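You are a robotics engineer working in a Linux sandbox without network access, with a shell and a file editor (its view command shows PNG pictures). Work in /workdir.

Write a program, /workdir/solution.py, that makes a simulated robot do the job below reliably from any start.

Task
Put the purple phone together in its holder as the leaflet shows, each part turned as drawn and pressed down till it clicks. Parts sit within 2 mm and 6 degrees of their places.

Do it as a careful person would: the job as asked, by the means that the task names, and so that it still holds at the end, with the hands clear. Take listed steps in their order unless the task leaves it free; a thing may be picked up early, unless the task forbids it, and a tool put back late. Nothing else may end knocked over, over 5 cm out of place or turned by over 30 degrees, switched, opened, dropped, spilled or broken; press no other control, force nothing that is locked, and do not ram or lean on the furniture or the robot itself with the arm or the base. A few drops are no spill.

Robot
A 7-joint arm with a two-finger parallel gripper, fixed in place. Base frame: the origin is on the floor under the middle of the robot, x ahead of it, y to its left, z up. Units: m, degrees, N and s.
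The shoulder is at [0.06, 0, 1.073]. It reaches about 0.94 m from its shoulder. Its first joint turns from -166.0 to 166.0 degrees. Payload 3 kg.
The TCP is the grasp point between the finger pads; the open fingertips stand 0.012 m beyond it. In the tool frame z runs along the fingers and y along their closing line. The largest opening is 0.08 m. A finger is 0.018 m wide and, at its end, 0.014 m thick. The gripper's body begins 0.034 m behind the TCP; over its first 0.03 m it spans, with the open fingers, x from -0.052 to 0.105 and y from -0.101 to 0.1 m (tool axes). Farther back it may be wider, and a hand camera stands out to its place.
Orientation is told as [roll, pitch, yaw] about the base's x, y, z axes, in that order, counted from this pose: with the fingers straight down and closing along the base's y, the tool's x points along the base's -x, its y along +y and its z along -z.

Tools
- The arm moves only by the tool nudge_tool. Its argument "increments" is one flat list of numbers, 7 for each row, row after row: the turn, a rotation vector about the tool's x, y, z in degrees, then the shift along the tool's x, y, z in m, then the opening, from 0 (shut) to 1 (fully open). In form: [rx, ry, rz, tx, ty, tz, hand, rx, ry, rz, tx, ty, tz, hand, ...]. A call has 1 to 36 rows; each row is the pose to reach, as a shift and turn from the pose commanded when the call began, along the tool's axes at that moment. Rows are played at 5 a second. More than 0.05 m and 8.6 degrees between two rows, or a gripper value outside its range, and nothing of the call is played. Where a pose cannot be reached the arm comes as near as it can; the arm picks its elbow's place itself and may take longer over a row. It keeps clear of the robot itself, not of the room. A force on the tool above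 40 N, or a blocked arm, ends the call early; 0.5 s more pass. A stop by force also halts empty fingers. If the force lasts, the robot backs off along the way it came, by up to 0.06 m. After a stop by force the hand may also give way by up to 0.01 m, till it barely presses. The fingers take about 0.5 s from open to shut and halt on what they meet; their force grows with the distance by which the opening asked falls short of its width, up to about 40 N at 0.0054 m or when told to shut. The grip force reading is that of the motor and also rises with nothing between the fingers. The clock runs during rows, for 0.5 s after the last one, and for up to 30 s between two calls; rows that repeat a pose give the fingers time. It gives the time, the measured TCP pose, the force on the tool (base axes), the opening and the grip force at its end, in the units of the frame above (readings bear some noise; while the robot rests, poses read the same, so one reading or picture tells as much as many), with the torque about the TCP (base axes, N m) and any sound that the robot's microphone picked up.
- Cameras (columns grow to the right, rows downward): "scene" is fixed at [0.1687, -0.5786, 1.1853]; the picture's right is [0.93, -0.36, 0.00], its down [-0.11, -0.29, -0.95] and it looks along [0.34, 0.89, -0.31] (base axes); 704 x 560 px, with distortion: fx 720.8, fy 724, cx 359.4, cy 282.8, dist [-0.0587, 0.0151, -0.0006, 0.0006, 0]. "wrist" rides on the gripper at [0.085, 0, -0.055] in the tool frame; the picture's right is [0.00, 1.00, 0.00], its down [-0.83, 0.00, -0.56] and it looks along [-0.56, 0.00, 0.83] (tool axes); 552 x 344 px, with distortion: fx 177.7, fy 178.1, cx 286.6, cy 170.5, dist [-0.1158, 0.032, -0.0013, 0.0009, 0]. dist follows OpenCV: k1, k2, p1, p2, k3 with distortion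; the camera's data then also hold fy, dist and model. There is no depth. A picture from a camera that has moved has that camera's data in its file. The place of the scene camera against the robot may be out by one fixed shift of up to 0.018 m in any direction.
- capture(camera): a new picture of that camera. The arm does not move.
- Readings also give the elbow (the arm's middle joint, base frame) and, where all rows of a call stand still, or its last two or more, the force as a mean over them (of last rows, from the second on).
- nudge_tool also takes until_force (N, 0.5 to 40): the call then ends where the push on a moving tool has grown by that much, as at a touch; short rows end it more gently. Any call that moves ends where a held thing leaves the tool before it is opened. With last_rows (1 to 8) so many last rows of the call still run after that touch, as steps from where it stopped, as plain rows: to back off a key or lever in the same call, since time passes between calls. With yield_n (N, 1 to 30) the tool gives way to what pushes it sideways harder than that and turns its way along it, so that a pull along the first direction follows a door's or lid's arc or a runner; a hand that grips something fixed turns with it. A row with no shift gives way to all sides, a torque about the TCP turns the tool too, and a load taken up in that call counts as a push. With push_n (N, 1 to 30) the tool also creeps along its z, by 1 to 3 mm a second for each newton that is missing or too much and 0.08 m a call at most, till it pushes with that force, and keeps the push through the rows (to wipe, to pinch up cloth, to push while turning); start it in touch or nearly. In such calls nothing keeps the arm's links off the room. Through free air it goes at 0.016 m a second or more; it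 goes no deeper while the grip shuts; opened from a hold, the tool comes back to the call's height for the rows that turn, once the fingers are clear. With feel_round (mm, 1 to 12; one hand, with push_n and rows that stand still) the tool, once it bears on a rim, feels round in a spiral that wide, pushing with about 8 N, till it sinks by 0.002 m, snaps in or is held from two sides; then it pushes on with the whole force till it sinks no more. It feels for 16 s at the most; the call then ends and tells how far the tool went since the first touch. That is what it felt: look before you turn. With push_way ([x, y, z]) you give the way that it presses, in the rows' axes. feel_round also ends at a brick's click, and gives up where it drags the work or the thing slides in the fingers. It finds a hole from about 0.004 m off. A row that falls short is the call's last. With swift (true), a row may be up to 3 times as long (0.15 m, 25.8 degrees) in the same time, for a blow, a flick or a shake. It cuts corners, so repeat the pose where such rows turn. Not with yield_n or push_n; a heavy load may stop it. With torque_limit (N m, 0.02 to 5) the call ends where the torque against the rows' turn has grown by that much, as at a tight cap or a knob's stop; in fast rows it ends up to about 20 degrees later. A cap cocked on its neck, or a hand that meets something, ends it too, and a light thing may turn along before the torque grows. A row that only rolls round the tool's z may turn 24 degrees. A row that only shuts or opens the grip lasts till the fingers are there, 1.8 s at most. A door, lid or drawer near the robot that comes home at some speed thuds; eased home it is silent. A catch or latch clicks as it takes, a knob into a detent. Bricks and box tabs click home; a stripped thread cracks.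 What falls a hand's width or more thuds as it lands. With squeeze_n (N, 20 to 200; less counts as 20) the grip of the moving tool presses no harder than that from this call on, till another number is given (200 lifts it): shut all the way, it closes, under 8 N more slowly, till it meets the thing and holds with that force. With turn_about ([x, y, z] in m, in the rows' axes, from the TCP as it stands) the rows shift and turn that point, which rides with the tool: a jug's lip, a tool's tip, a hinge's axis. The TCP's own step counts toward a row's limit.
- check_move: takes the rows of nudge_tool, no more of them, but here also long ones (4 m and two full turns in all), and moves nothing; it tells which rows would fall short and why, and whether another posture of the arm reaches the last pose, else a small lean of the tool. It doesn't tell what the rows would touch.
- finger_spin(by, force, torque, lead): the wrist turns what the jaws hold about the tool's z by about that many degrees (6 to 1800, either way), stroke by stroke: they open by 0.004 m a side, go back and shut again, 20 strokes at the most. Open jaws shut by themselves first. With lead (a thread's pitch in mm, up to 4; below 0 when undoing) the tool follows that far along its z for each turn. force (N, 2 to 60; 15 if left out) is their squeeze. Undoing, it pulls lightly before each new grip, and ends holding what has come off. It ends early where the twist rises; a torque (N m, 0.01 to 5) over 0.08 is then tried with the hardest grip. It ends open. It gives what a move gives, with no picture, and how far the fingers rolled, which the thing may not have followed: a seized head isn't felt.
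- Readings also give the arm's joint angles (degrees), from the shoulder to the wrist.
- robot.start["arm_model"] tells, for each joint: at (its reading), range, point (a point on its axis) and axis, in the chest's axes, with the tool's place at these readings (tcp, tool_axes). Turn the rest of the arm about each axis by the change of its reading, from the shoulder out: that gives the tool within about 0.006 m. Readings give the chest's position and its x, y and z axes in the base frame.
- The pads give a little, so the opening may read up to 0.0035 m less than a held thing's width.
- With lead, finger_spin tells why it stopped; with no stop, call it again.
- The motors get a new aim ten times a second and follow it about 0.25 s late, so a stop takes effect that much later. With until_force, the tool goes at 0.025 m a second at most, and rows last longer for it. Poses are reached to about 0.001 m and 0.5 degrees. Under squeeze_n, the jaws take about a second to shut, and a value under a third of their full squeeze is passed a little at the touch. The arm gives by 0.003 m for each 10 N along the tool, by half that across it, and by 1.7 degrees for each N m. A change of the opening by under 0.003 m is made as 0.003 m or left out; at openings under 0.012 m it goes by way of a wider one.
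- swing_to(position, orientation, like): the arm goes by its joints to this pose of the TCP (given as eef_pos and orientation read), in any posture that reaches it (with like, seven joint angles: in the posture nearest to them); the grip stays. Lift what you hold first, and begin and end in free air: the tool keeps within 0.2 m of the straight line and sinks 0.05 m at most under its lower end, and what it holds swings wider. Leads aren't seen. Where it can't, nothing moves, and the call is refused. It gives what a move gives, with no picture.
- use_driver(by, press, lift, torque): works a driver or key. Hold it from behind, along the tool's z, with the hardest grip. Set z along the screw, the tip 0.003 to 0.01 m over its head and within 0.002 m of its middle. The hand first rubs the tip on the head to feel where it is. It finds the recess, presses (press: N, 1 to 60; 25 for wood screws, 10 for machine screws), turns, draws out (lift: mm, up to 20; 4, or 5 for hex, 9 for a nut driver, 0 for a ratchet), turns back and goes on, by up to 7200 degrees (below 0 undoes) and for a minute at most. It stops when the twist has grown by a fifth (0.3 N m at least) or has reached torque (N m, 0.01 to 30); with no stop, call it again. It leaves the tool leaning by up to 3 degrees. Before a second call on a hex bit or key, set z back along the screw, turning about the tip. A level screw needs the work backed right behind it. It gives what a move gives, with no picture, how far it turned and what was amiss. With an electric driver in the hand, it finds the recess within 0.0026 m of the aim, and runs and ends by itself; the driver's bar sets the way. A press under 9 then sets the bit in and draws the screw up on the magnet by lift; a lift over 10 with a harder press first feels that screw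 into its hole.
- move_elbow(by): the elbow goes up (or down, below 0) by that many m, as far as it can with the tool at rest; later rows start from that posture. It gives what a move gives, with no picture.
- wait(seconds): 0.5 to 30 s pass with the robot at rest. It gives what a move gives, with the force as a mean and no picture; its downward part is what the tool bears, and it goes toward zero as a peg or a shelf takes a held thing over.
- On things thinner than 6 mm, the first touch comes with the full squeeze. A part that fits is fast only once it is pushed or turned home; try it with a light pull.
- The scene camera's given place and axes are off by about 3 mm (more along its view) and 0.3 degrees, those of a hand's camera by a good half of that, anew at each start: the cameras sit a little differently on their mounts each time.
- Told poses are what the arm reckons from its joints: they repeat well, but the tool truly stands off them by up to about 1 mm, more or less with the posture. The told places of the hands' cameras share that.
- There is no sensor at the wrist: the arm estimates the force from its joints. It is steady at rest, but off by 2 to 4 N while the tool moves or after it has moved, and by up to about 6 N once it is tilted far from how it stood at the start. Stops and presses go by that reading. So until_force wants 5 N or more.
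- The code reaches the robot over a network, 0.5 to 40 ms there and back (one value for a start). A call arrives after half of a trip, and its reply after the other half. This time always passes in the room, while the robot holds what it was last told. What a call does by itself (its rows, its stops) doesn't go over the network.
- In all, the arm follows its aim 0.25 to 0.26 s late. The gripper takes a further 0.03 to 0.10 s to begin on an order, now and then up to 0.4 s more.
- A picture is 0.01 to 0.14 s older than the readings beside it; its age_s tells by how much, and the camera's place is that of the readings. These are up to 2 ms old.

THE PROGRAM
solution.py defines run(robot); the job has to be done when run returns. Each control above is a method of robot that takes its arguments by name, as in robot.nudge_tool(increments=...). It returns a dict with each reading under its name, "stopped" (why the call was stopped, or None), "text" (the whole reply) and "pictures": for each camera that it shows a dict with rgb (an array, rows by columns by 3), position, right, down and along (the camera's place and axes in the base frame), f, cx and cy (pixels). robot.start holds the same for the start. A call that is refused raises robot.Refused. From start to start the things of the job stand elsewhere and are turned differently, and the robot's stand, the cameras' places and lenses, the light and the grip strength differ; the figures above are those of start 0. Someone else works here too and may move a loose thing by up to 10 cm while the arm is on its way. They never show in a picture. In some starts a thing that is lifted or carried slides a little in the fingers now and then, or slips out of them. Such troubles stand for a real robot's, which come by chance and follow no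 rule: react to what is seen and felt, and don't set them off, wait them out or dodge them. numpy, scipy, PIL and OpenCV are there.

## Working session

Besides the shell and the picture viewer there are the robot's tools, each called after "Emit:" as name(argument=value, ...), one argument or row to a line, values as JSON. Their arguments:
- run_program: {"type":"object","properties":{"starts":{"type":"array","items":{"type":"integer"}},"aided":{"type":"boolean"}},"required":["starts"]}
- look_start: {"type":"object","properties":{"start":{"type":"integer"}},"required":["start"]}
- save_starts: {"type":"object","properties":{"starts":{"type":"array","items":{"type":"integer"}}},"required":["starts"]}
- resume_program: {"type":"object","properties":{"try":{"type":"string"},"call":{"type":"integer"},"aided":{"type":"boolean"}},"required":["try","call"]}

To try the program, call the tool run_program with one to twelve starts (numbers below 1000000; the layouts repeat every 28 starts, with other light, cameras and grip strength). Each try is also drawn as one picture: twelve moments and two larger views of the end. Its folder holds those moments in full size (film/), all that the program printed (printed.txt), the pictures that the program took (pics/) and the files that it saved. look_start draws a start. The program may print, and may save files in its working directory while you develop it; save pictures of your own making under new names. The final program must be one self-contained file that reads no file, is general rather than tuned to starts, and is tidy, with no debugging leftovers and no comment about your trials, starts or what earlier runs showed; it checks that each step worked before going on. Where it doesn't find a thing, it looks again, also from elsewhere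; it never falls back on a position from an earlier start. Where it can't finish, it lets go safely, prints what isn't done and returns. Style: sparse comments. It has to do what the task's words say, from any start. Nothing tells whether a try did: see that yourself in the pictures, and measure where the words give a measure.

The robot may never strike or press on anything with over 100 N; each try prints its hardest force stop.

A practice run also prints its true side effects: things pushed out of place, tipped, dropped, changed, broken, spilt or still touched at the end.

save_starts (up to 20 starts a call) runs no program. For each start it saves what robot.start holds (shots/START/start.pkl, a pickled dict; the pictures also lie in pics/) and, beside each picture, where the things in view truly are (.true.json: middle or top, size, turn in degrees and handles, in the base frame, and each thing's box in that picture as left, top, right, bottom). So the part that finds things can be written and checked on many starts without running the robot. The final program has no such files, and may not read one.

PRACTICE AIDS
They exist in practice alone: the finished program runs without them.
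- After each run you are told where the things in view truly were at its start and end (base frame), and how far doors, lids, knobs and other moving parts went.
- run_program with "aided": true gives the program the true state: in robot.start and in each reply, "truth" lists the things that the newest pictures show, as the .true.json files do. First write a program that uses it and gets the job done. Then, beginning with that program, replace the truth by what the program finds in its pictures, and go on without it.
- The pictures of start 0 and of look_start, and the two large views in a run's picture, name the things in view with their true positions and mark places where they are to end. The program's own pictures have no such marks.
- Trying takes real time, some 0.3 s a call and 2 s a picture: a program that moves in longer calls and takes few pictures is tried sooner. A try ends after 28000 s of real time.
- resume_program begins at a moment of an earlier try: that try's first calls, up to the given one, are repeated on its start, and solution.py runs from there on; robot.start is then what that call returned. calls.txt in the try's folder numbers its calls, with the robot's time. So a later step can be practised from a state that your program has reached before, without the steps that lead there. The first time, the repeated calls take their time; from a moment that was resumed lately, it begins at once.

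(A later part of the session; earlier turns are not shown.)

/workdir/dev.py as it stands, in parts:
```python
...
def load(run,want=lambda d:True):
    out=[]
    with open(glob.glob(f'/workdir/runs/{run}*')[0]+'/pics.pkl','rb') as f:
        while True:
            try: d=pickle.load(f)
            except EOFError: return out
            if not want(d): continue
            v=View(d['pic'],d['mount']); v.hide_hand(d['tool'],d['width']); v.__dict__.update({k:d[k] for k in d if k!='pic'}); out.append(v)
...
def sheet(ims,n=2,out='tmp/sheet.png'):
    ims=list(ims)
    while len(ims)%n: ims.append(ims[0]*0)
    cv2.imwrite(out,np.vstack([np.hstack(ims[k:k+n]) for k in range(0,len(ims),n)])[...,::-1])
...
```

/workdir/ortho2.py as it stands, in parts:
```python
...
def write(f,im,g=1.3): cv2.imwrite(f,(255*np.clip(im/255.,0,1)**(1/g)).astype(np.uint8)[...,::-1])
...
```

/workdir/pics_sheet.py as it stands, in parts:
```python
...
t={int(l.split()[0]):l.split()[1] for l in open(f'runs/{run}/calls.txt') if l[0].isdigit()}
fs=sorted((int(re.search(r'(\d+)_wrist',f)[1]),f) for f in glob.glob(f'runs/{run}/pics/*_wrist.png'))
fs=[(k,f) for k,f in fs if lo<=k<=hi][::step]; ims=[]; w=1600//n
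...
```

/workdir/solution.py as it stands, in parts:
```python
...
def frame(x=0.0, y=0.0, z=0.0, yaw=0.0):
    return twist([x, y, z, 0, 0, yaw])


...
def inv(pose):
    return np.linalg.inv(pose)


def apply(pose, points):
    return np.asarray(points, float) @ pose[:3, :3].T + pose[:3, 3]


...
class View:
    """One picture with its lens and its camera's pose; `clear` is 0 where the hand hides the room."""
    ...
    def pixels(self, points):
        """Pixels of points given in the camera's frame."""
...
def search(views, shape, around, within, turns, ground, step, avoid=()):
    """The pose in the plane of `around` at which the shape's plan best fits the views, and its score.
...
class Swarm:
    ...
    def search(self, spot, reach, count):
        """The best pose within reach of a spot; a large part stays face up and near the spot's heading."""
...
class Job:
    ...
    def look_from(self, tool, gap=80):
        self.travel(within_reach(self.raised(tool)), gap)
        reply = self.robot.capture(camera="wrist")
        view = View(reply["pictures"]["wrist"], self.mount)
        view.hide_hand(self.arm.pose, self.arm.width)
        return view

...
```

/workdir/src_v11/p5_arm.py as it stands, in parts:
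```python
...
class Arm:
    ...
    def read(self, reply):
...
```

Emit:
run_program(
  starts=[335,356,340,316,317,318,319,320,321,322,324,325],
)

```text
start 335: the program ran to its end; ended at 1108 s after 896 calls; force stops 0; side effects: none; picture: runs/079_start335/film.png
truly, at the start (base frame, m): phone chassis middle [0.447, 0.504, 0.755], turned -90.0 degrees; logic board middle [0.541, 0.504, 0.753], turned -90.0 degrees; port board middle [0.546, 0.077, 0.753], turned -91.0 degrees; selfie camera middle [0.546, 0.023, 0.753], turned -91.0 degrees; ear speaker middle [0.545, -0.031, 0.753], turned -91.0 degrees; headphone module middle [0.545, -0.085, 0.753], turned -91.0 degrees; speaker block middle [0.496, 0.077, 0.754], turned -91.0 degrees; coin motor middle [0.496, 0.023, 0.753], turned -91.0 degrees; wide camera middle [0.495, -0.031, 0.753], turned -91.0 degrees; zoom camera middle [0.495, -0.085, 0.753], turned -91.0 degrees; square shield middle [0.444, 0.078, 0.752], turned -91.0 degrees; long shield middle [0.444, 0.024, 0.752], turned -91.0 degrees; micro sim middle [0.443, -0.03, 0.751], turned -91.0 degrees; memory card middle [0.443, -0.084, 0.751], turned -91.0 degrees; link board middle [0.392, 0.078, 0.752], turned -91.0 degrees; pouch battery middle [0.608, 0.049, 0.753], turned -91.0 degrees
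truly, at the end (base frame, m): phone chassis middle [0.575, 0.259, 0.758], turned -90.0 degrees; back shell middle [0.575, 0.259, 0.761], turned -90.0 degrees; camera bezel middle [0.564, 0.303, 0.764], turned -90.0 degrees; large parts rest middle [0.539, 0.504, 0.748], turned -90.0 degrees; phone leaflet middle [0.852, 0.178, 0.873], turned -98.0 degrees; small parts rest middle [0.5, -0.004, 0.748], turned -91.0 degrees; port cover middle [0.635, 0.65, 0.754], turned 0.0 degrees; power bank top middle [0.55, 0.678, 0.756], turned -90.0 degrees; plus plate middle [0.465, 0.678, 0.752], turned -90.0 degrees

start 356: the program ran to its end; ended at 1225 s after 958 calls; force stops 0; side effects: none; picture: runs/079_start356/film.png
truly, at the start (base frame, m): phone chassis middle [0.465, 0.604, 0.755], turned -79.0 degrees; logic board middle [0.557, 0.621, 0.753], turned -79.0 degrees; port board middle [0.562, 0.226, 0.753], turned -93.0 degrees; selfie camera middle [0.559, 0.172, 0.753], turned -93.0 degrees; ear speaker middle [0.557, 0.118, 0.753], turned -93.0 degrees; headphone module middle [0.554, 0.064, 0.753], turned -93.0 degrees; speaker block middle [0.512, 0.229, 0.754], turned -93.0 degrees; coin motor middle [0.51, 0.175, 0.753], turned -93.0 degrees; wide camera middle [0.507, 0.121, 0.753], turned -93.0 degrees; zoom camera middle [0.504, 0.067, 0.753], turned -93.0 degrees; square shield middle [0.46, 0.231, 0.752], turned -93.0 degrees; long shield middle [0.458, 0.177, 0.752], turned -93.0 degrees; micro sim middle [0.455, 0.123, 0.751], turned -93.0 degrees; memory card middle [0.452, 0.069, 0.751], turned -93.0 degrees; link board middle [0.408, 0.234, 0.752], turned -93.0 degrees; pouch battery middle [0.623, 0.196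, 0.753], turned -93.0 degrees
truly, at the end (base frame, m): phone chassis middle [0.575, 0.41, 0.758], turned -90.0 degrees; back shell middle [0.575, 0.41, 0.761], turned -91.0 degrees; camera bezel middle [0.565, 0.453, 0.764], turned -90.0 degrees; large parts rest middle [0.519, 0.614, 0.748], turned -80.0 degrees; phone leaflet middle [0.866, 0.416, 0.873], turned -90.0 degrees; small parts rest middle [0.512, 0.148, 0.748], turned -93.0 degrees; port cover middle [0.635, 0.8, 0.754], turned 0.0 degrees; power bank top middle [0.55, 0.828, 0.756], turned -90.0 degrees; plus plate middle [0.465, 0.828, 0.752], turned -90.0 degrees

start 340: the program ran to its end; ended at 1158 s after 933 calls; force stops 0; side effects: none; picture: runs/079_start340/film.png
truly, at the start (base frame, m): phone chassis middle [-0.002, 0.665, 0.755], turned -37.0 degrees; logic board middle [0.054, 0.74, 0.753], turned -37.0 degrees; port board middle [0.342, 0.496, 0.753], turned -57.0 degrees; selfie camera middle [0.371, 0.451, 0.753], turned -57.0 degrees; ear speaker middle [0.4, 0.406, 0.753], turned -57.0 degrees; headphone module middle [0.43, 0.36, 0.753], turned -57.0 degrees; speaker block middle [0.3, 0.469, 0.754], turned -57.0 degrees; coin motor middle [0.329, 0.424, 0.753], turned -57.0 degrees; wide camera middle [0.358, 0.378, 0.753], turned -57.0 degrees; zoom camera middle [0.388, 0.333, 0.753], turned -57.0 degrees; square shield middle [0.256, 0.441, 0.752], turned -57.0 degrees; long shield middle [0.285, 0.395, 0.752], turned -57.0 degrees; micro sim middle [0.315, 0.35, 0.751], turned -57.0 degrees; memory card middle [0.344, 0.305, 0.751], turned -57.0 degrees; link board middle [0.212, 0.412, 0.752], turned -57.0 degrees; pouch battery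 middle [0.408, 0.507, 0.753], turned -57.0 degrees
truly, at the end (base frame, m): phone chassis middle [0.223, 0.59, 0.758], turned -45.0 degrees; back shell middle [0.223, 0.59, 0.761], turned -45.0 degrees; camera bezel middle [0.185, 0.613, 0.764], turned -45.0 degrees; large parts rest middle [0.053, 0.739, 0.748], turned -37.0 degrees; phone leaflet middle [0.385, 0.833, 0.873], turned -37.0 degrees; small parts rest middle [0.347, 0.403, 0.748], turned -57.0 degrees; port cover middle [-0.011, 0.909, 0.754], turned 45.0 degrees; power bank top middle [-0.091, 0.868, 0.756], turned -45.0 degrees; plus plate middle [-0.151, 0.808, 0.752], turned -45.0 degrees

start 316: the program ran to its end; ended at 1283 s after 1012 calls; force stops 0; side effects: none; picture: runs/079_start316/film.png
truly, at the start (base frame, m): phone chassis middle [0.004, 0.651, 0.755], turned -36.0 degrees; logic board middle [0.058, 0.728, 0.753], turned -36.0 degrees; port board middle [0.352, 0.504, 0.753], turned -54.0 degrees; selfie camera middle [0.384, 0.461, 0.753], turned -54.0 degrees; ear speaker middle [0.416, 0.418, 0.753], turned -54.0 degrees; headphone module middle [0.448, 0.374, 0.753], turned -54.0 degrees; speaker block middle [0.312, 0.475, 0.754], turned -54.0 degrees; coin motor middle [0.344, 0.431, 0.753], turned -54.0 degrees; wide camera middle [0.376, 0.388, 0.753], turned -54.0 degrees; zoom camera middle [0.408, 0.344, 0.753], turned -54.0 degrees; square shield middle [0.27, 0.444, 0.752], turned -54.0 degrees; long shield middle [0.302, 0.4, 0.752], turned -54.0 degrees; micro sim middle [0.334, 0.357, 0.751], turned -54.0 degrees; memory card middle [0.366, 0.314, 0.751], turned -54.0 degrees; link board middle [0.228, 0.413, 0.752],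 turned -54.0 degrees; pouch battery middle [0.418, 0.52, 0.753], turned -54.0 degrees
truly, at the end (base frame, m): phone chassis middle [0.223, 0.591, 0.758], turned -45.0 degrees; back shell middle [0.223, 0.591, 0.761], turned -46.0 degrees; camera bezel middle [0.185, 0.614, 0.764], turned -45.0 degrees; large parts rest middle [0.057, 0.726, 0.748], turned -36.0 degrees; phone leaflet middle [0.342, 0.824, 0.873], turned -45.0 degrees; small parts rest middle [0.363, 0.412, 0.748], turned -54.0 degrees; port cover middle [-0.011, 0.909, 0.754], turned 45.0 degrees; power bank top middle [-0.091, 0.868, 0.756], turned -45.0 degrees; plus plate middle [-0.151, 0.808, 0.752], turned -45.0 degrees

start 317: the program ran to its end; ended at 1098 s after 896 calls; force stops 1, the hardest at 40 N; side effects: none; picture: runs/079_start317/film.png
truly, at the start (base frame, m): phone chassis middle [0.009, 0.674, 0.755], turned -46.0 degrees; logic board middle [0.077, 0.739, 0.753], turned -46.0 degrees; port board middle [0.374, 0.49, 0.753], turned -50.0 degrees; selfie camera middle [0.409, 0.449, 0.753], turned -50.0 degrees; ear speaker middle [0.444, 0.408, 0.753], turned -50.0 degrees; headphone module middle [0.479, 0.367, 0.753], turned -50.0 degrees; speaker block middle [0.336, 0.458, 0.754], turned -50.0 degrees; coin motor middle [0.371, 0.416, 0.753], turned -50.0 degrees; wide camera middle [0.406, 0.375, 0.753], turned -50.0 degrees; zoom camera middle [0.441, 0.334, 0.753], turned -50.0 degrees; square shield middle [0.297, 0.424, 0.752], turned -50.0 degrees; long shield middle [0.332, 0.383, 0.752], turned -50.0 degrees; micro sim middle [0.367, 0.342, 0.751], turned -50.0 degrees; memory card middle [0.402, 0.301, 0.751], turned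 -50.0 degrees; link board middle [0.257, 0.39, 0.752], turned -50.0 degrees; pouch battery middle [0.439, 0.51, 0.753], turned -50.0 degrees
truly, at the end (base frame, m): phone chassis middle [0.258, 0.626, 0.758], turned -45.0 degrees; back shell middle [0.258, 0.626, 0.761], turned -45.0 degrees; camera bezel middle [0.22, 0.649, 0.764], turned -44.0 degrees; large parts rest middle [0.076, 0.738, 0.748], turned -46.0 degrees; phone leaflet middle [0.388, 0.845, 0.873], turned -39.0 degrees; small parts rest middle [0.392, 0.399, 0.748], turned -50.0 degrees; port cover middle [0.025, 0.944, 0.754], turned 45.0 degrees; power bank top middle [-0.055, 0.904, 0.756], turned -45.0 degrees; plus plate middle [-0.115, 0.844, 0.752], turned -45.0 degrees

start 318: the program ran to its end; ended at 1095 s after 879 calls; force stops 0; side effects: none; picture: runs/079_start318/film.png
truly, at the start (base frame, m): phone chassis middle [0.477, 0.511, 0.755], turned -93.0 degrees; logic board middle [0.571, 0.507, 0.753], turned -93.0 degrees; port board middle [0.639, 0.172, 0.753], turned -85.0 degrees; selfie camera middle [0.643, 0.118, 0.753], turned -85.0 degrees; ear speaker middle [0.648, 0.065, 0.753], turned -85.0 degrees; headphone module middle [0.653, 0.011, 0.753], turned -85.0 degrees; speaker block middle [0.589, 0.168, 0.754], turned -85.0 degrees; coin motor middle [0.594, 0.114, 0.753], turned -85.0 degrees; wide camera middle [0.598, 0.06, 0.753], turned -85.0 degrees; zoom camera middle [0.603, 0.007, 0.753], turned -85.0 degrees; square shield middle [0.537, 0.163, 0.752], turned -85.0 degrees; long shield middle [0.542, 0.11, 0.752], turned -85.0 degrees; micro sim middle [0.546, 0.056, 0.751], turned -85.0 degrees; memory card middle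 [0.551, 0.002, 0.751], turned -85.0 degrees; link board middle [0.485, 0.159, 0.752], turned -85.0 degrees; pouch battery middle [0.703, 0.151, 0.753], turned -85.0 degrees
truly, at the end (base frame, m): phone chassis middle [0.625, 0.31, 0.758], turned -90.0 degrees; back shell middle [0.625, 0.31, 0.761], turned -90.0 degrees; camera bezel middle [0.614, 0.353, 0.764], turned -91.0 degrees; large parts rest middle [0.569, 0.507, 0.748], turned -93.0 degrees; phone leaflet middle [0.924, 0.367, 0.873], turned -89.0 degrees; small parts rest middle [0.6, 0.088, 0.748], turned -85.0 degrees; port cover middle [0.685, 0.7, 0.754], turned 0.0 degrees; power bank top middle [0.6, 0.728, 0.756], turned -90.0 degrees; plus plate middle [0.515, 0.728, 0.752], turned -90.0 degrees

start 319: the program ran to its end; ended at 1295 s after 997 calls; force stops 0; side effects: none; picture: runs/079_start319/film.png
truly, at the start (base frame, m): phone chassis middle [0.468, 0.56, 0.755], turned -89.0 degrees; logic board middle [0.562, 0.562, 0.753], turned -89.0 degrees; port board middle [0.605, 0.217, 0.753], turned -89.0 degrees; selfie camera middle [0.606, 0.163, 0.753], turned -89.0 degrees; ear speaker middle [0.607, 0.109, 0.753], turned -89.0 degrees; headphone module middle [0.609, 0.055, 0.753], turned -89.0 degrees; speaker block middle [0.555, 0.216, 0.754], turned -89.0 degrees; coin motor middle [0.556, 0.162, 0.753], turned -89.0 degrees; wide camera middle [0.557, 0.108, 0.753], turned -89.0 degrees; zoom camera middle [0.559, 0.054, 0.753], turned -89.0 degrees; square shield middle [0.503, 0.215, 0.752], turned -89.0 degrees; long shield middle [0.504, 0.161, 0.752], turned -89.0 degrees; micro sim middle [0.506, 0.107, 0.751], turned -89.0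 degrees; memory card middle [0.507, 0.053, 0.751], turned -89.0 degrees; link board middle [0.451, 0.213, 0.752], turned -89.0 degrees; pouch battery middle [0.667, 0.192, 0.753], turned -89.0 degrees
truly, at the end (base frame, m): phone chassis middle [0.625, 0.36, 0.758], turned -90.0 degrees; back shell middle [0.625, 0.36, 0.761], turned -90.0 degrees; camera bezel middle [0.614, 0.403, 0.764], turned -90.0 degrees; large parts rest middle [0.56, 0.562, 0.748], turned -89.0 degrees; phone leaflet middle [0.881, 0.287, 0.873], turned -97.0 degrees; small parts rest middle [0.561, 0.135, 0.748], turned -89.0 degrees; port cover middle [0.685, 0.75, 0.754], turned 0.0 degrees; power bank top middle [0.6, 0.778, 0.756], turned -90.0 degrees; plus plate middle [0.515, 0.778, 0.752], turned -90.0 degrees

start 320: the program ran to its end; ended at 1185 s after 951 calls; force stops 0; side effects: none; picture: runs/079_start320/film.png
truly, at the start (base frame, m): phone chassis middle [0.449, 0.548, 0.755], turned -84.0 degrees; logic board middle [0.543, 0.557, 0.753], turned -84.0 degrees; port board middle [0.562, 0.174, 0.753], turned -90.0 degrees; selfie camera middle [0.562, 0.12, 0.753], turned -90.0 degrees; ear speaker middle [0.562, 0.066, 0.753], turned -90.0 degrees; headphone module middle [0.562, 0.012, 0.753], turned -90.0 degrees; speaker block middle [0.512, 0.174, 0.754], turned -90.0 degrees; coin motor middle [0.512, 0.12, 0.753], turned -90.0 degrees; wide camera middle [0.512, 0.066, 0.753], turned -90.0 degrees; zoom camera middle [0.512, 0.012, 0.753], turned -90.0 degrees; square shield middle [0.46, 0.174, 0.752], turned -90.0 degrees; long shield middle [0.46, 0.12, 0.752], turned -90.0 degrees; micro sim middle [0.46, 0.066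, 0.751], turned -90.0 degrees; memory card middle [0.46, 0.012, 0.751], turned -90.0 degrees; link board middle [0.408, 0.174, 0.752], turned -90.0 degrees; pouch battery middle [0.624, 0.147, 0.753], turned -90.0 degrees
truly, at the end (base frame, m): phone chassis middle [0.575, 0.36, 0.758], turned -90.0 degrees; back shell middle [0.575, 0.36, 0.761], turned -90.0 degrees; camera bezel middle [0.565, 0.403, 0.764], turned -91.0 degrees; large parts rest middle [0.541, 0.557, 0.748], turned -84.0 degrees; phone leaflet middle [0.855, 0.337, 0.873], turned -94.0 degrees; small parts rest middle [0.516, 0.093, 0.748], turned -90.0 degrees; port cover middle [0.635, 0.75, 0.754], turned 0.0 degrees; power bank top middle [0.55, 0.778, 0.756], turned -90.0 degrees; plus plate middle [0.465, 0.778, 0.752], turned -90.0 degrees

start 321: the program ran to its end; ended at 1058 s after 853 calls; force stops 0; side effects: none; picture: runs/079_start321/film.png
truly, at the start (base frame, m): phone chassis middle [0.519, 0.583, 0.755], turned -96.0 degrees; logic board middle [0.612, 0.574, 0.753], turned -96.0 degrees; port board middle [0.669, 0.198, 0.753], turned -91.0 degrees; selfie camera middle [0.668, 0.144, 0.753], turned -91.0 degrees; ear speaker middle [0.667, 0.09, 0.753], turned -91.0 degrees; headphone module middle [0.666, 0.036, 0.753], turned -91.0 degrees; speaker block middle [0.619, 0.199, 0.754], turned -91.0 degrees; coin motor middle [0.618, 0.145, 0.753], turned -91.0 degrees; wide camera middle [0.617, 0.091, 0.753], turned -91.0 degrees; zoom camera middle [0.616, 0.037, 0.753], turned -91.0 degrees; square shield middle [0.567, 0.2, 0.752], turned -91.0 degrees; long shield middle [0.566, 0.146, 0.752], turned -91.0 degrees; micro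 sim middle [0.565, 0.092, 0.751], turned -91.0 degrees; memory card middle [0.564, 0.038, 0.751], turned -91.0 degrees; link board middle [0.515, 0.201, 0.752], turned -91.0 degrees; pouch battery middle [0.731, 0.17, 0.753], turned -91.0 degrees
truly, at the end (base frame, m): phone chassis middle [0.675, 0.36, 0.758], turned -90.0 degrees; back shell middle [0.675, 0.36, 0.761], turned -90.0 degrees; camera bezel middle [0.664, 0.403, 0.764], turned -90.0 degrees; large parts rest middle [0.61, 0.574, 0.748], turned -96.0 degrees; phone leaflet middle [0.971, 0.431, 0.873], turned -86.0 degrees; small parts rest middle [0.622, 0.118, 0.748], turned -91.0 degrees; port cover middle [0.735, 0.75, 0.754], turned 0.0 degrees; power bank top middle [0.65, 0.778, 0.756], turned -90.0 degrees; plus plate middle [0.565, 0.778, 0.752], turned -90.0 degrees

start 322: the program ran to its end; ended at 1229 s after 960 calls; force stops 1, the hardest at 40 N; side effects: none; picture: runs/079_start322/film.png
truly, at the start (base frame, m): phone chassis middle [0.029, 0.625, 0.755], turned -50.0 degrees; logic board middle [0.101, 0.686, 0.753], turned -50.0 degrees; port board middle [0.392, 0.482, 0.753], turned -49.0 degrees; selfie camera middle [0.428, 0.442, 0.753], turned -49.0 degrees; ear speaker middle [0.464, 0.401, 0.753], turned -49.0 degrees; headphone module middle [0.499, 0.361, 0.753], turned -49.0 degrees; speaker block middle [0.355, 0.449, 0.754], turned -49.0 degrees; coin motor middle [0.391, 0.409, 0.753], turned -49.0 degrees; wide camera middle [0.426, 0.368, 0.753], turned -49.0 degrees; zoom camera middle [0.462, 0.328, 0.753], turned -49.0 degrees; square shield middle [0.316, 0.415, 0.752], turned -49.0 degrees; long shield middle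 [0.352, 0.374, 0.752], turned -49.0 degrees; micro sim middle [0.387, 0.334, 0.751], turned -49.0 degrees; memory card middle [0.423, 0.293, 0.751], turned -49.0 degrees; link board middle [0.277, 0.38, 0.752], turned -49.0 degrees; pouch battery middle [0.457, 0.503, 0.753], turned -49.0 degrees
truly, at the end (base frame, m): phone chassis middle [0.258, 0.555, 0.758], turned -45.0 degrees; back shell middle [0.258, 0.555, 0.761], turned -45.0 degrees; camera bezel middle [0.22, 0.578, 0.764], turned -45.0 degrees; large parts rest middle [0.099, 0.684, 0.748], turned -50.0 degrees; phone leaflet middle [0.427, 0.773, 0.873], turned -47.0 degrees; small parts rest middle [0.411, 0.391, 0.748], turned -49.0 degrees; port cover middle [0.025, 0.873, 0.754], turned 45.0 degrees; power bank top middle [-0.055, 0.833, 0.756], turned -45.0 degrees; plus plate middle [-0.115, 0.773, 0.752], turned -45.0 degrees

start 324: the program ran to its end; ended at 1044 s after 850 calls; force stops 1, the hardest at 40 N; side effects: none; picture: runs/079_start324/film.png
truly, at the start (base frame, m): phone chassis middle [0.53, 0.515, 0.755], turned -87.0 degrees; logic board middle [0.624, 0.519, 0.753], turned -87.0 degrees; port board middle [0.601, 0.142, 0.753], turned -84.0 degrees; selfie camera middle [0.607, 0.088, 0.753], turned -84.0 degrees; ear speaker middle [0.613, 0.034, 0.753], turned -84.0 degrees; headphone module middle [0.618, -0.019, 0.753], turned -84.0 degrees; speaker block middle [0.551, 0.136, 0.754], turned -84.0 degrees; coin motor middle [0.557, 0.082, 0.753], turned -84.0 degrees; wide camera middle [0.563, 0.029, 0.753], turned -84.0 degrees; zoom camera middle [0.569, -0.025, 0.753], turned -84.0 degrees; square shield middle [0.499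, 0.13, 0.752], turned -84.0 degrees; long shield middle [0.505, 0.077, 0.752], turned -84.0 degrees; micro sim middle [0.511, 0.023, 0.751], turned -84.0 degrees; memory card middle [0.517, -0.031, 0.751], turned -84.0 degrees; link board middle [0.448, 0.125, 0.752], turned -84.0 degrees; pouch battery middle [0.665, 0.122, 0.753], turned -84.0 degrees
truly, at the end (base frame, m): phone chassis middle [0.625, 0.31, 0.758], turned -90.0 degrees; back shell middle [0.625, 0.31, 0.761], turned -90.0 degrees; camera bezel middle [0.614, 0.353, 0.764], turned -90.0 degrees; large parts rest middle [0.622, 0.519, 0.748], turned -87.0 degrees; phone leaflet middle [0.852, 0.173, 0.873], turned -90.0 degrees; small parts rest middle [0.564, 0.057, 0.748], turned -84.0 degrees; port cover middle [0.685, 0.7, 0.754], turned 0.0 degrees; power bank top middle [0.6, 0.728, 0.756], turned -90.0 degrees; plus plate middle [0.515, 0.728, 0.752], turned -90.0 degrees

start 325: the program ran to its end; ended at 1166 s after 916 calls; force stops 0; side effects: none; picture: runs/079_start325/film.png
truly, at the start (base frame, m): phone chassis middle [0.5, 0.553, 0.755], turned -91.0 degrees; logic board middle [0.594, 0.552, 0.753], turned -91.0 degrees; port board middle [0.65, 0.15, 0.753], turned -93.0 degrees; selfie camera middle [0.646, 0.096, 0.753], turned -93.0 degrees; ear speaker middle [0.643, 0.043, 0.753], turned -93.0 degrees; headphone module middle [0.64, -0.011, 0.753], turned -93.0 degrees; speaker block middle [0.6, 0.153, 0.754], turned -93.0 degrees; coin motor middle [0.597, 0.099, 0.753], turned -93.0 degrees; wide camera middle [0.593, 0.045, 0.753], turned -93.0 degrees; zoom camera middle [0.59, -0.009, 0.753], turned -93.0 degrees; square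 shield middle [0.548, 0.156, 0.752], turned -93.0 degrees; long shield middle [0.545, 0.102, 0.752], turned -93.0 degrees; micro sim middle [0.542, 0.048, 0.751], turned -93.0 degrees; memory card middle [0.539, -0.006, 0.751], turned -93.0 degrees; link board middle [0.496, 0.159, 0.752], turned -93.0 degrees; pouch battery middle [0.71, 0.12, 0.753], turned -93.0 degrees
truly, at the end (base frame, m): phone chassis middle [0.625, 0.309, 0.758], turned -90.0 degrees; back shell middle [0.625, 0.309, 0.761], turned -90.0 degrees; camera bezel middle [0.614, 0.352, 0.764], turned -90.0 degrees; large parts rest middle [0.592, 0.552, 0.748], turned -91.0 degrees; phone leaflet middle [0.9, 0.21, 0.873], turned -92.0 degrees; small parts rest middle [0.599, 0.072, 0.748], turned -93.0 degrees; port cover middle [0.685, 0.7, 0.754], turned 0.0 degrees; power bank top middle [0.6, 0.728, 0.756], turned -90.0 degrees; plus plate middle [0.515, 0.728, 0.752], turned -90.0 degrees
```

```bash
cd /workdir && cmp solution.py runs/079_start325/solution.py && echo "same file as run 079" && wc -c runs/079_start*/printed.txt && cat > chk.py <<'EOF'
import json, glob, re, cv2, numpy as np
from PIL import Image
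from solution import *
P = {335:(575,259,-90),356:(575,410,-90),340:(223,590,-45),316:(223,591,-45),317:(258,626,-45),318:(625,310,-90),
     319:(625,360,-90),320:(575,360,-90),321:(675,360,-90),322:(258,555,-45),324:(625,310,-90),325:(625,309,-90)}
xs, ys = np.arange(-85, 85, .33), np.arange(45, -45, -.33)
grid = np.stack([*np.meshgrid(xs, ys), np.zeros((len(ys), len(xs)))], -1)
tiles = []
for s, (x, y, a) in P.items():
    phone = frame(x, y, 760, a)
    fs = sorted((int(re.search(r'(\d+)_wrist', f)[1]), f) for f in glob.glob(f'runs/079_start{s}/pics/*_wrist.png'))
    best = None
    for k, f in fs[-22:]:
        p = json.load(open(f[:-3] + 'json')); p['rgb'] = np.array(Image.open(f).convert('RGB')); v = View(p)
        pts = apply(inv(v.pose) @ phone, grid); uv = np.float32(v.pixels(pts))
        if pts[..., 2].min() < 30 or uv[..., 1].max() > 250 or uv.min() < 0 or uv[..., 0].max() > 551: continue
        im = cv2.remap(p['rgb'], uv, None, cv2.INTER_CUBIC)
        if im[60:200, 150:400].std() < 14: continue
        best = (k, im)
    k, im = best
    im = (255 * (im / 255) ** (1 / 1.3)).astype(np.uint8)[..., ::-1].copy()
    cv2.putText(im, f'{s} #{k}', (3, 16), 0, .55, (0, 255, 255), 1); tiles.append(im)
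    print(s, 'pictures', len(fs), 'shown', k, 'last', fs[-1][0])
cv2.imwrite('tmp/inner.png', np.vstack([np.hstack(tiles[k:k + 3]) for k in range(0, 12, 3)]))
ends = []
for s in P:
    im = cv2.imread(f'runs/079_start{s}/film.png')[600:1000, 68:572]; im = cv2.resize(im, (400, 318), interpolation=cv2.INTER_AREA)
    cv2.putText(im, str(s), (3, 16), 0, .6, (0, 0, 255), 2); ends.append(im)
cv2.imwrite('tmp/ends.png', np.vstack([np.hstack(ends[k:k + 4]) for k in range(0, 12, 4)]))
EOF
python3 chk.py
```

```text
same file as run 079
0 runs/079_start316/printed.txt
0 runs/079_start317/printed.txt
0 runs/079_start318/printed.txt
0 runs/079_start319/printed.txt
0 runs/079_start320/printed.txt
0 runs/079_start321/printed.txt
0 runs/079_start322/printed.txt
0 runs/079_start324/printed.txt
0 runs/079_start325/printed.txt
0 runs/079_start335/printed.txt
0 runs/079_start340/printed.txt
0 runs/079_start356/printed.txt
0 total
335 pictures 94 shown 909 last 916
356 pictures 104 shown 964 last 971
340 pictures 94 shown 949 last 953
316 pictures 94 shown 1027 last 1031
317 pictures 94 shown 909 last 915
318 pictures 94 shown 874 last 880
319 pictures 94 shown 1011 last 1017
320 pictures 94 shown 964 last 970
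321 pictures 94 shown 861 last 867
322 pictures 108 shown 934 last 940
324 pictures 94 shown 871 last 877
325 pictures 105 shown 924 last 928
```

View /workdir/tmp/inner.png

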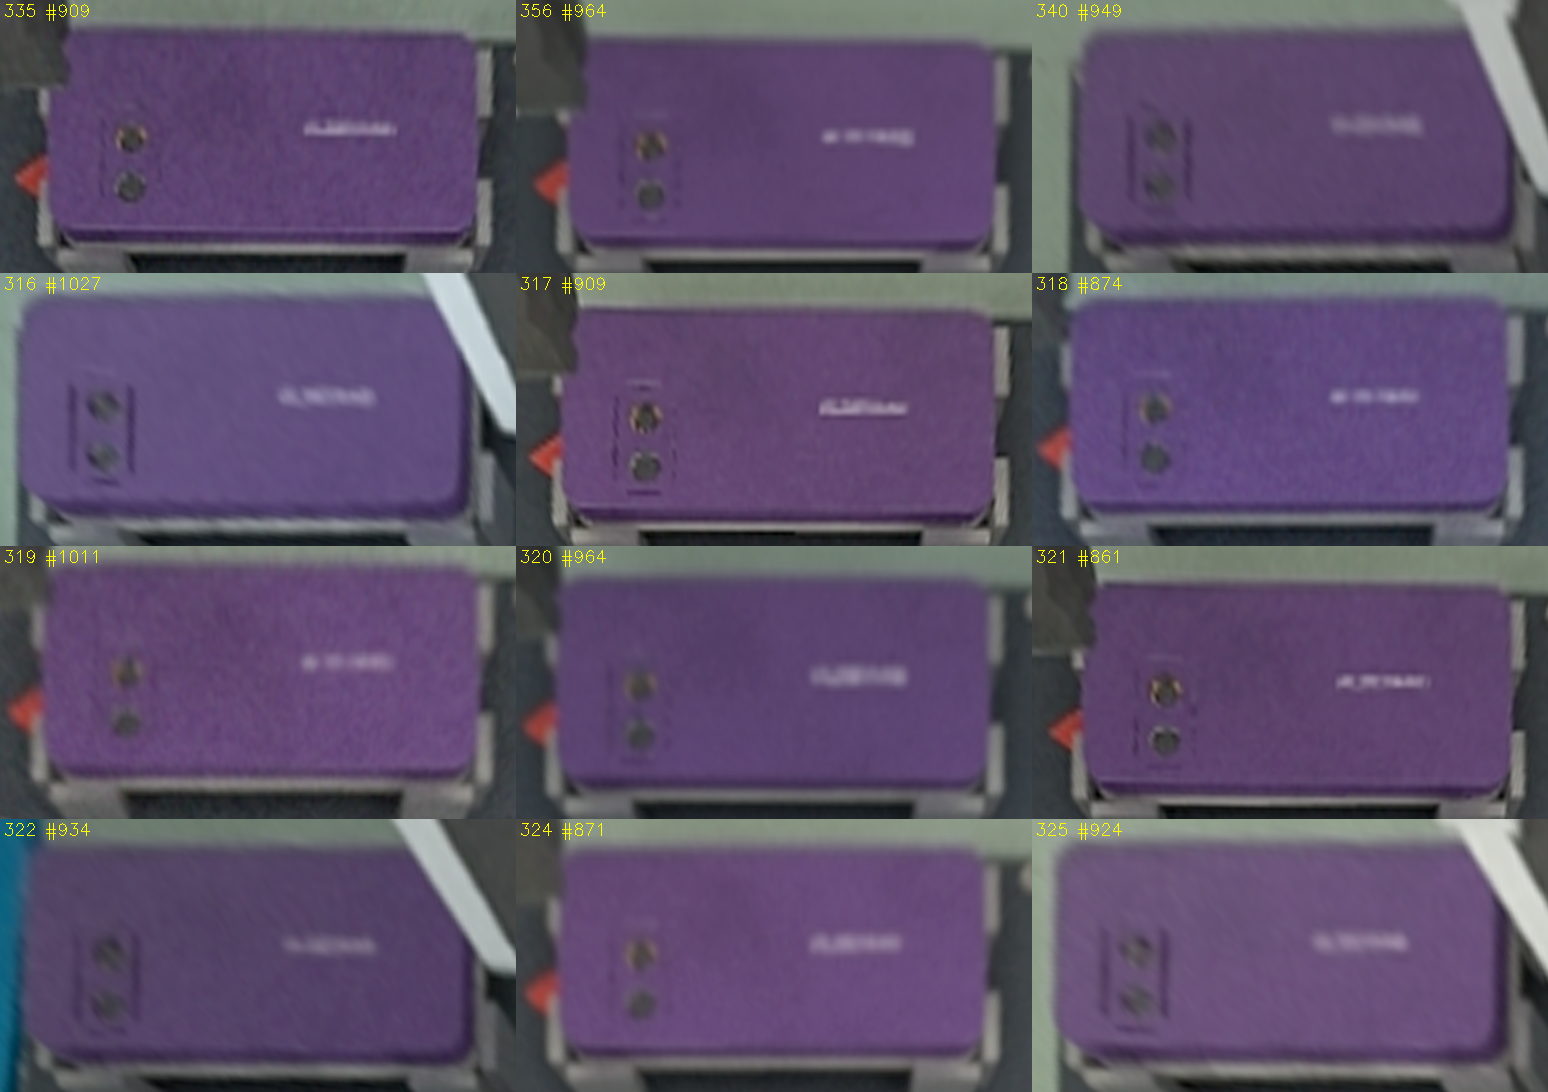

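View /workdir/tmp/ends.png

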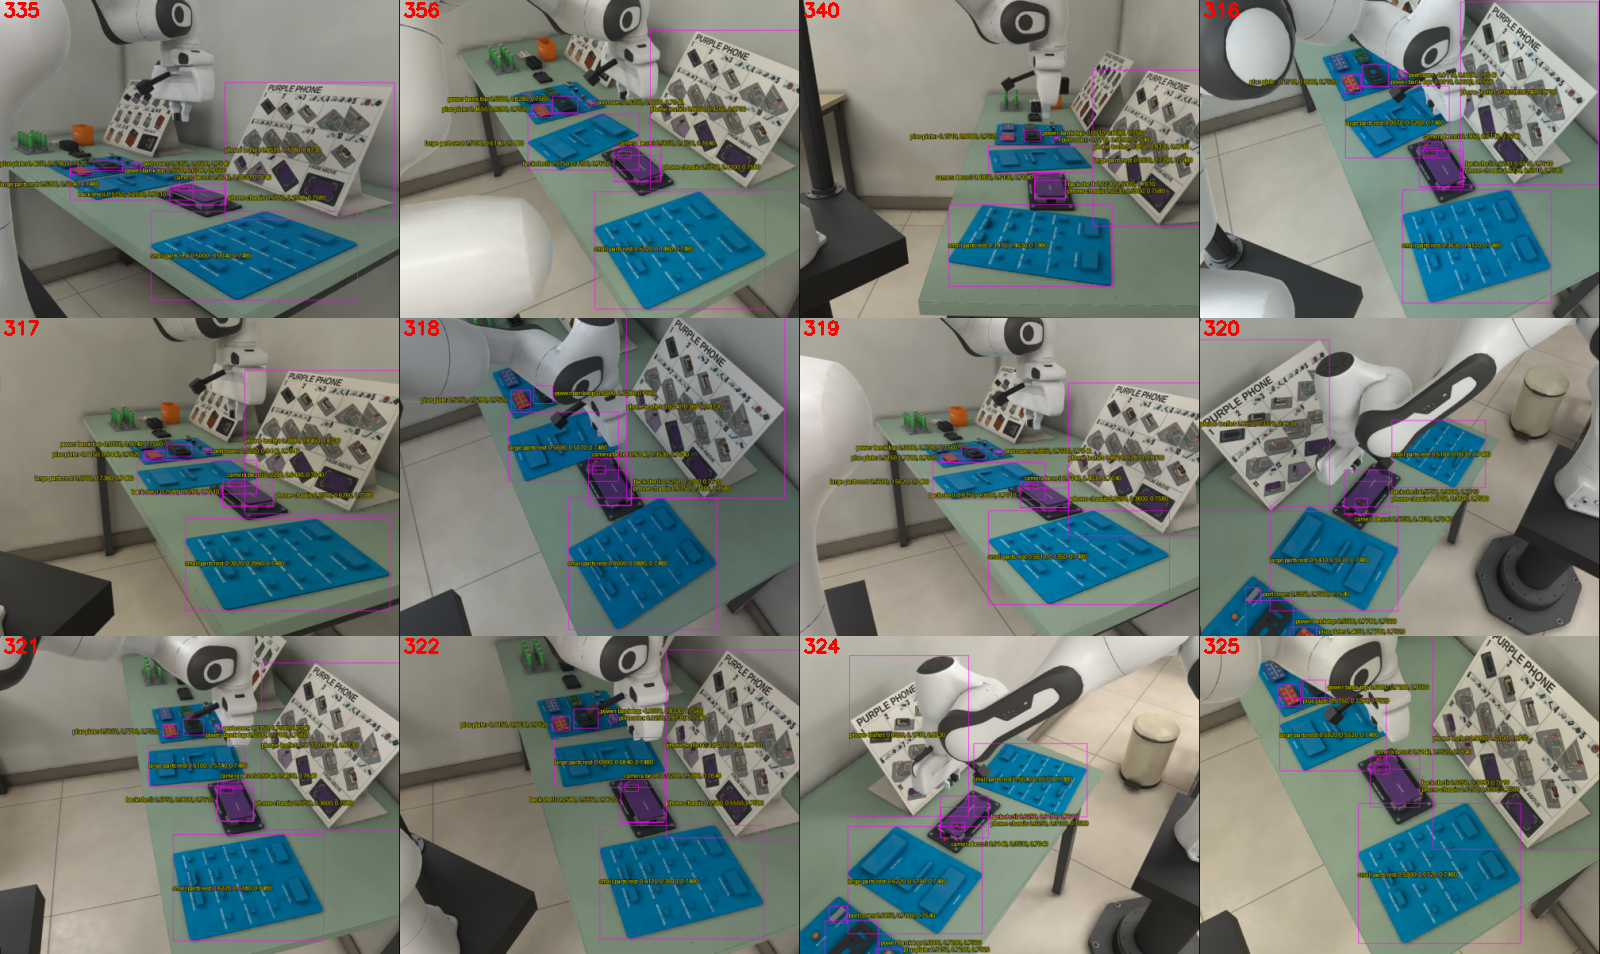

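```bash
cd /workdir && python3 - <<'EOF'
s = open('chk.py').read()
s = s.replace("        if im[60:200, 150:400].std() < 14: continue\n", "        mid = im[70:200, 120:420].astype(int)\n        if np.mean(mid[..., 2] > mid[..., 1] + 18) > .3 or uv[..., 0].max() - uv[..., 0].min() < 115: continue\n")
open('chk.py', 'w').write(s)
EOF
python3 chk.py && python3 - <<'EOF'
import glob, re, cv2, numpy as np
rows = []
for s in (322, 325, 356):
    fs = sorted((int(re.search(r'(\d+)_wrist', f)[1]), f) for f in glob.glob(f'runs/079_start{s}/pics/*_wrist.png'))
    groups = [[fs[0]]]
    for a, b in zip(fs, fs[1:]):
        (groups[-1].append(b) if b[0] - a[0] < 9 else groups.append([b]))
    print(s, [(g[0][0], len(g)) for g in groups])
    odd = [i for i, g in enumerate(groups) if i > 2 and len(g) != 4]
    pick = [p for i in odd for p in groups[i]][:15]
    ims = []
    for k, f in pick:
        im = cv2.resize(cv2.imread(f), (320, 200), interpolation=cv2.INTER_AREA); im = (255 * (im / 255) ** (1 / 1.3)).astype(np.uint8)
        cv2.putText(im, f'{s} #{k}', (3, 14), 0, .5, (0, 255, 255), 1); ims.append(im)
    while len(ims) % 5: ims.append(ims[0] * 0)
    rows += [np.hstack(ims[k:k + 5]) for k in range(0, len(ims), 5)]
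cv2.imwrite('tmp/sheet.png', np.vstack(rows))
EOF
```

```text
335 pictures 94 shown 860 last 916
356 pictures 104 shown 912 last 971
340 pictures 94 shown 911 last 953
316 pictures 94 shown 987 last 1031
317 pictures 94 shown 867 last 915
318 pictures 94 shown 830 last 880
319 pictures 94 shown 970 last 1017
320 pictures 94 shown 929 last 970
321 pictures 94 shown 816 last 867
322 pictures 108 shown 848 last 940
324 pictures 94 shown 833 last 877
325 pictures 105 shown 844 last 928
322 [(0, 2), (17, 13), (73, 7), (123, 4), (183, 4), (225, 4), (258, 4), (298, 4), (331, 4), (380, 4), (430, 4), (461, 4), (510, 4), (542, 4), (584, 4), (627, 4), (687, 4), (724, 4), (769, 4), (815, 4), (836, 7), (902, 4), (928, 7)]
325 [(0, 2), (18, 13), (79, 7), (142, 4), (195, 4), (240, 4), (279, 4), (312, 4), (342, 4), (376, 4), (426, 4), (467, 4), (502, 4), (565, 4), (605, 4), (647, 4), (696, 4), (737, 4), (778, 4), (824, 4), (840, 7), (874, 4), (922, 4)]
356 [(0, 2), (17, 13), (78, 7), (147, 4), (208, 4), (246, 4), (299, 4), (344, 4), (371, 4), (420, 4), (475, 4), (519, 4), (564, 4), (615, 4), (658, 4), (716, 4), (782, 4), (819, 4), (856, 4), (899, 11), (929, 3), (964, 4)]
```

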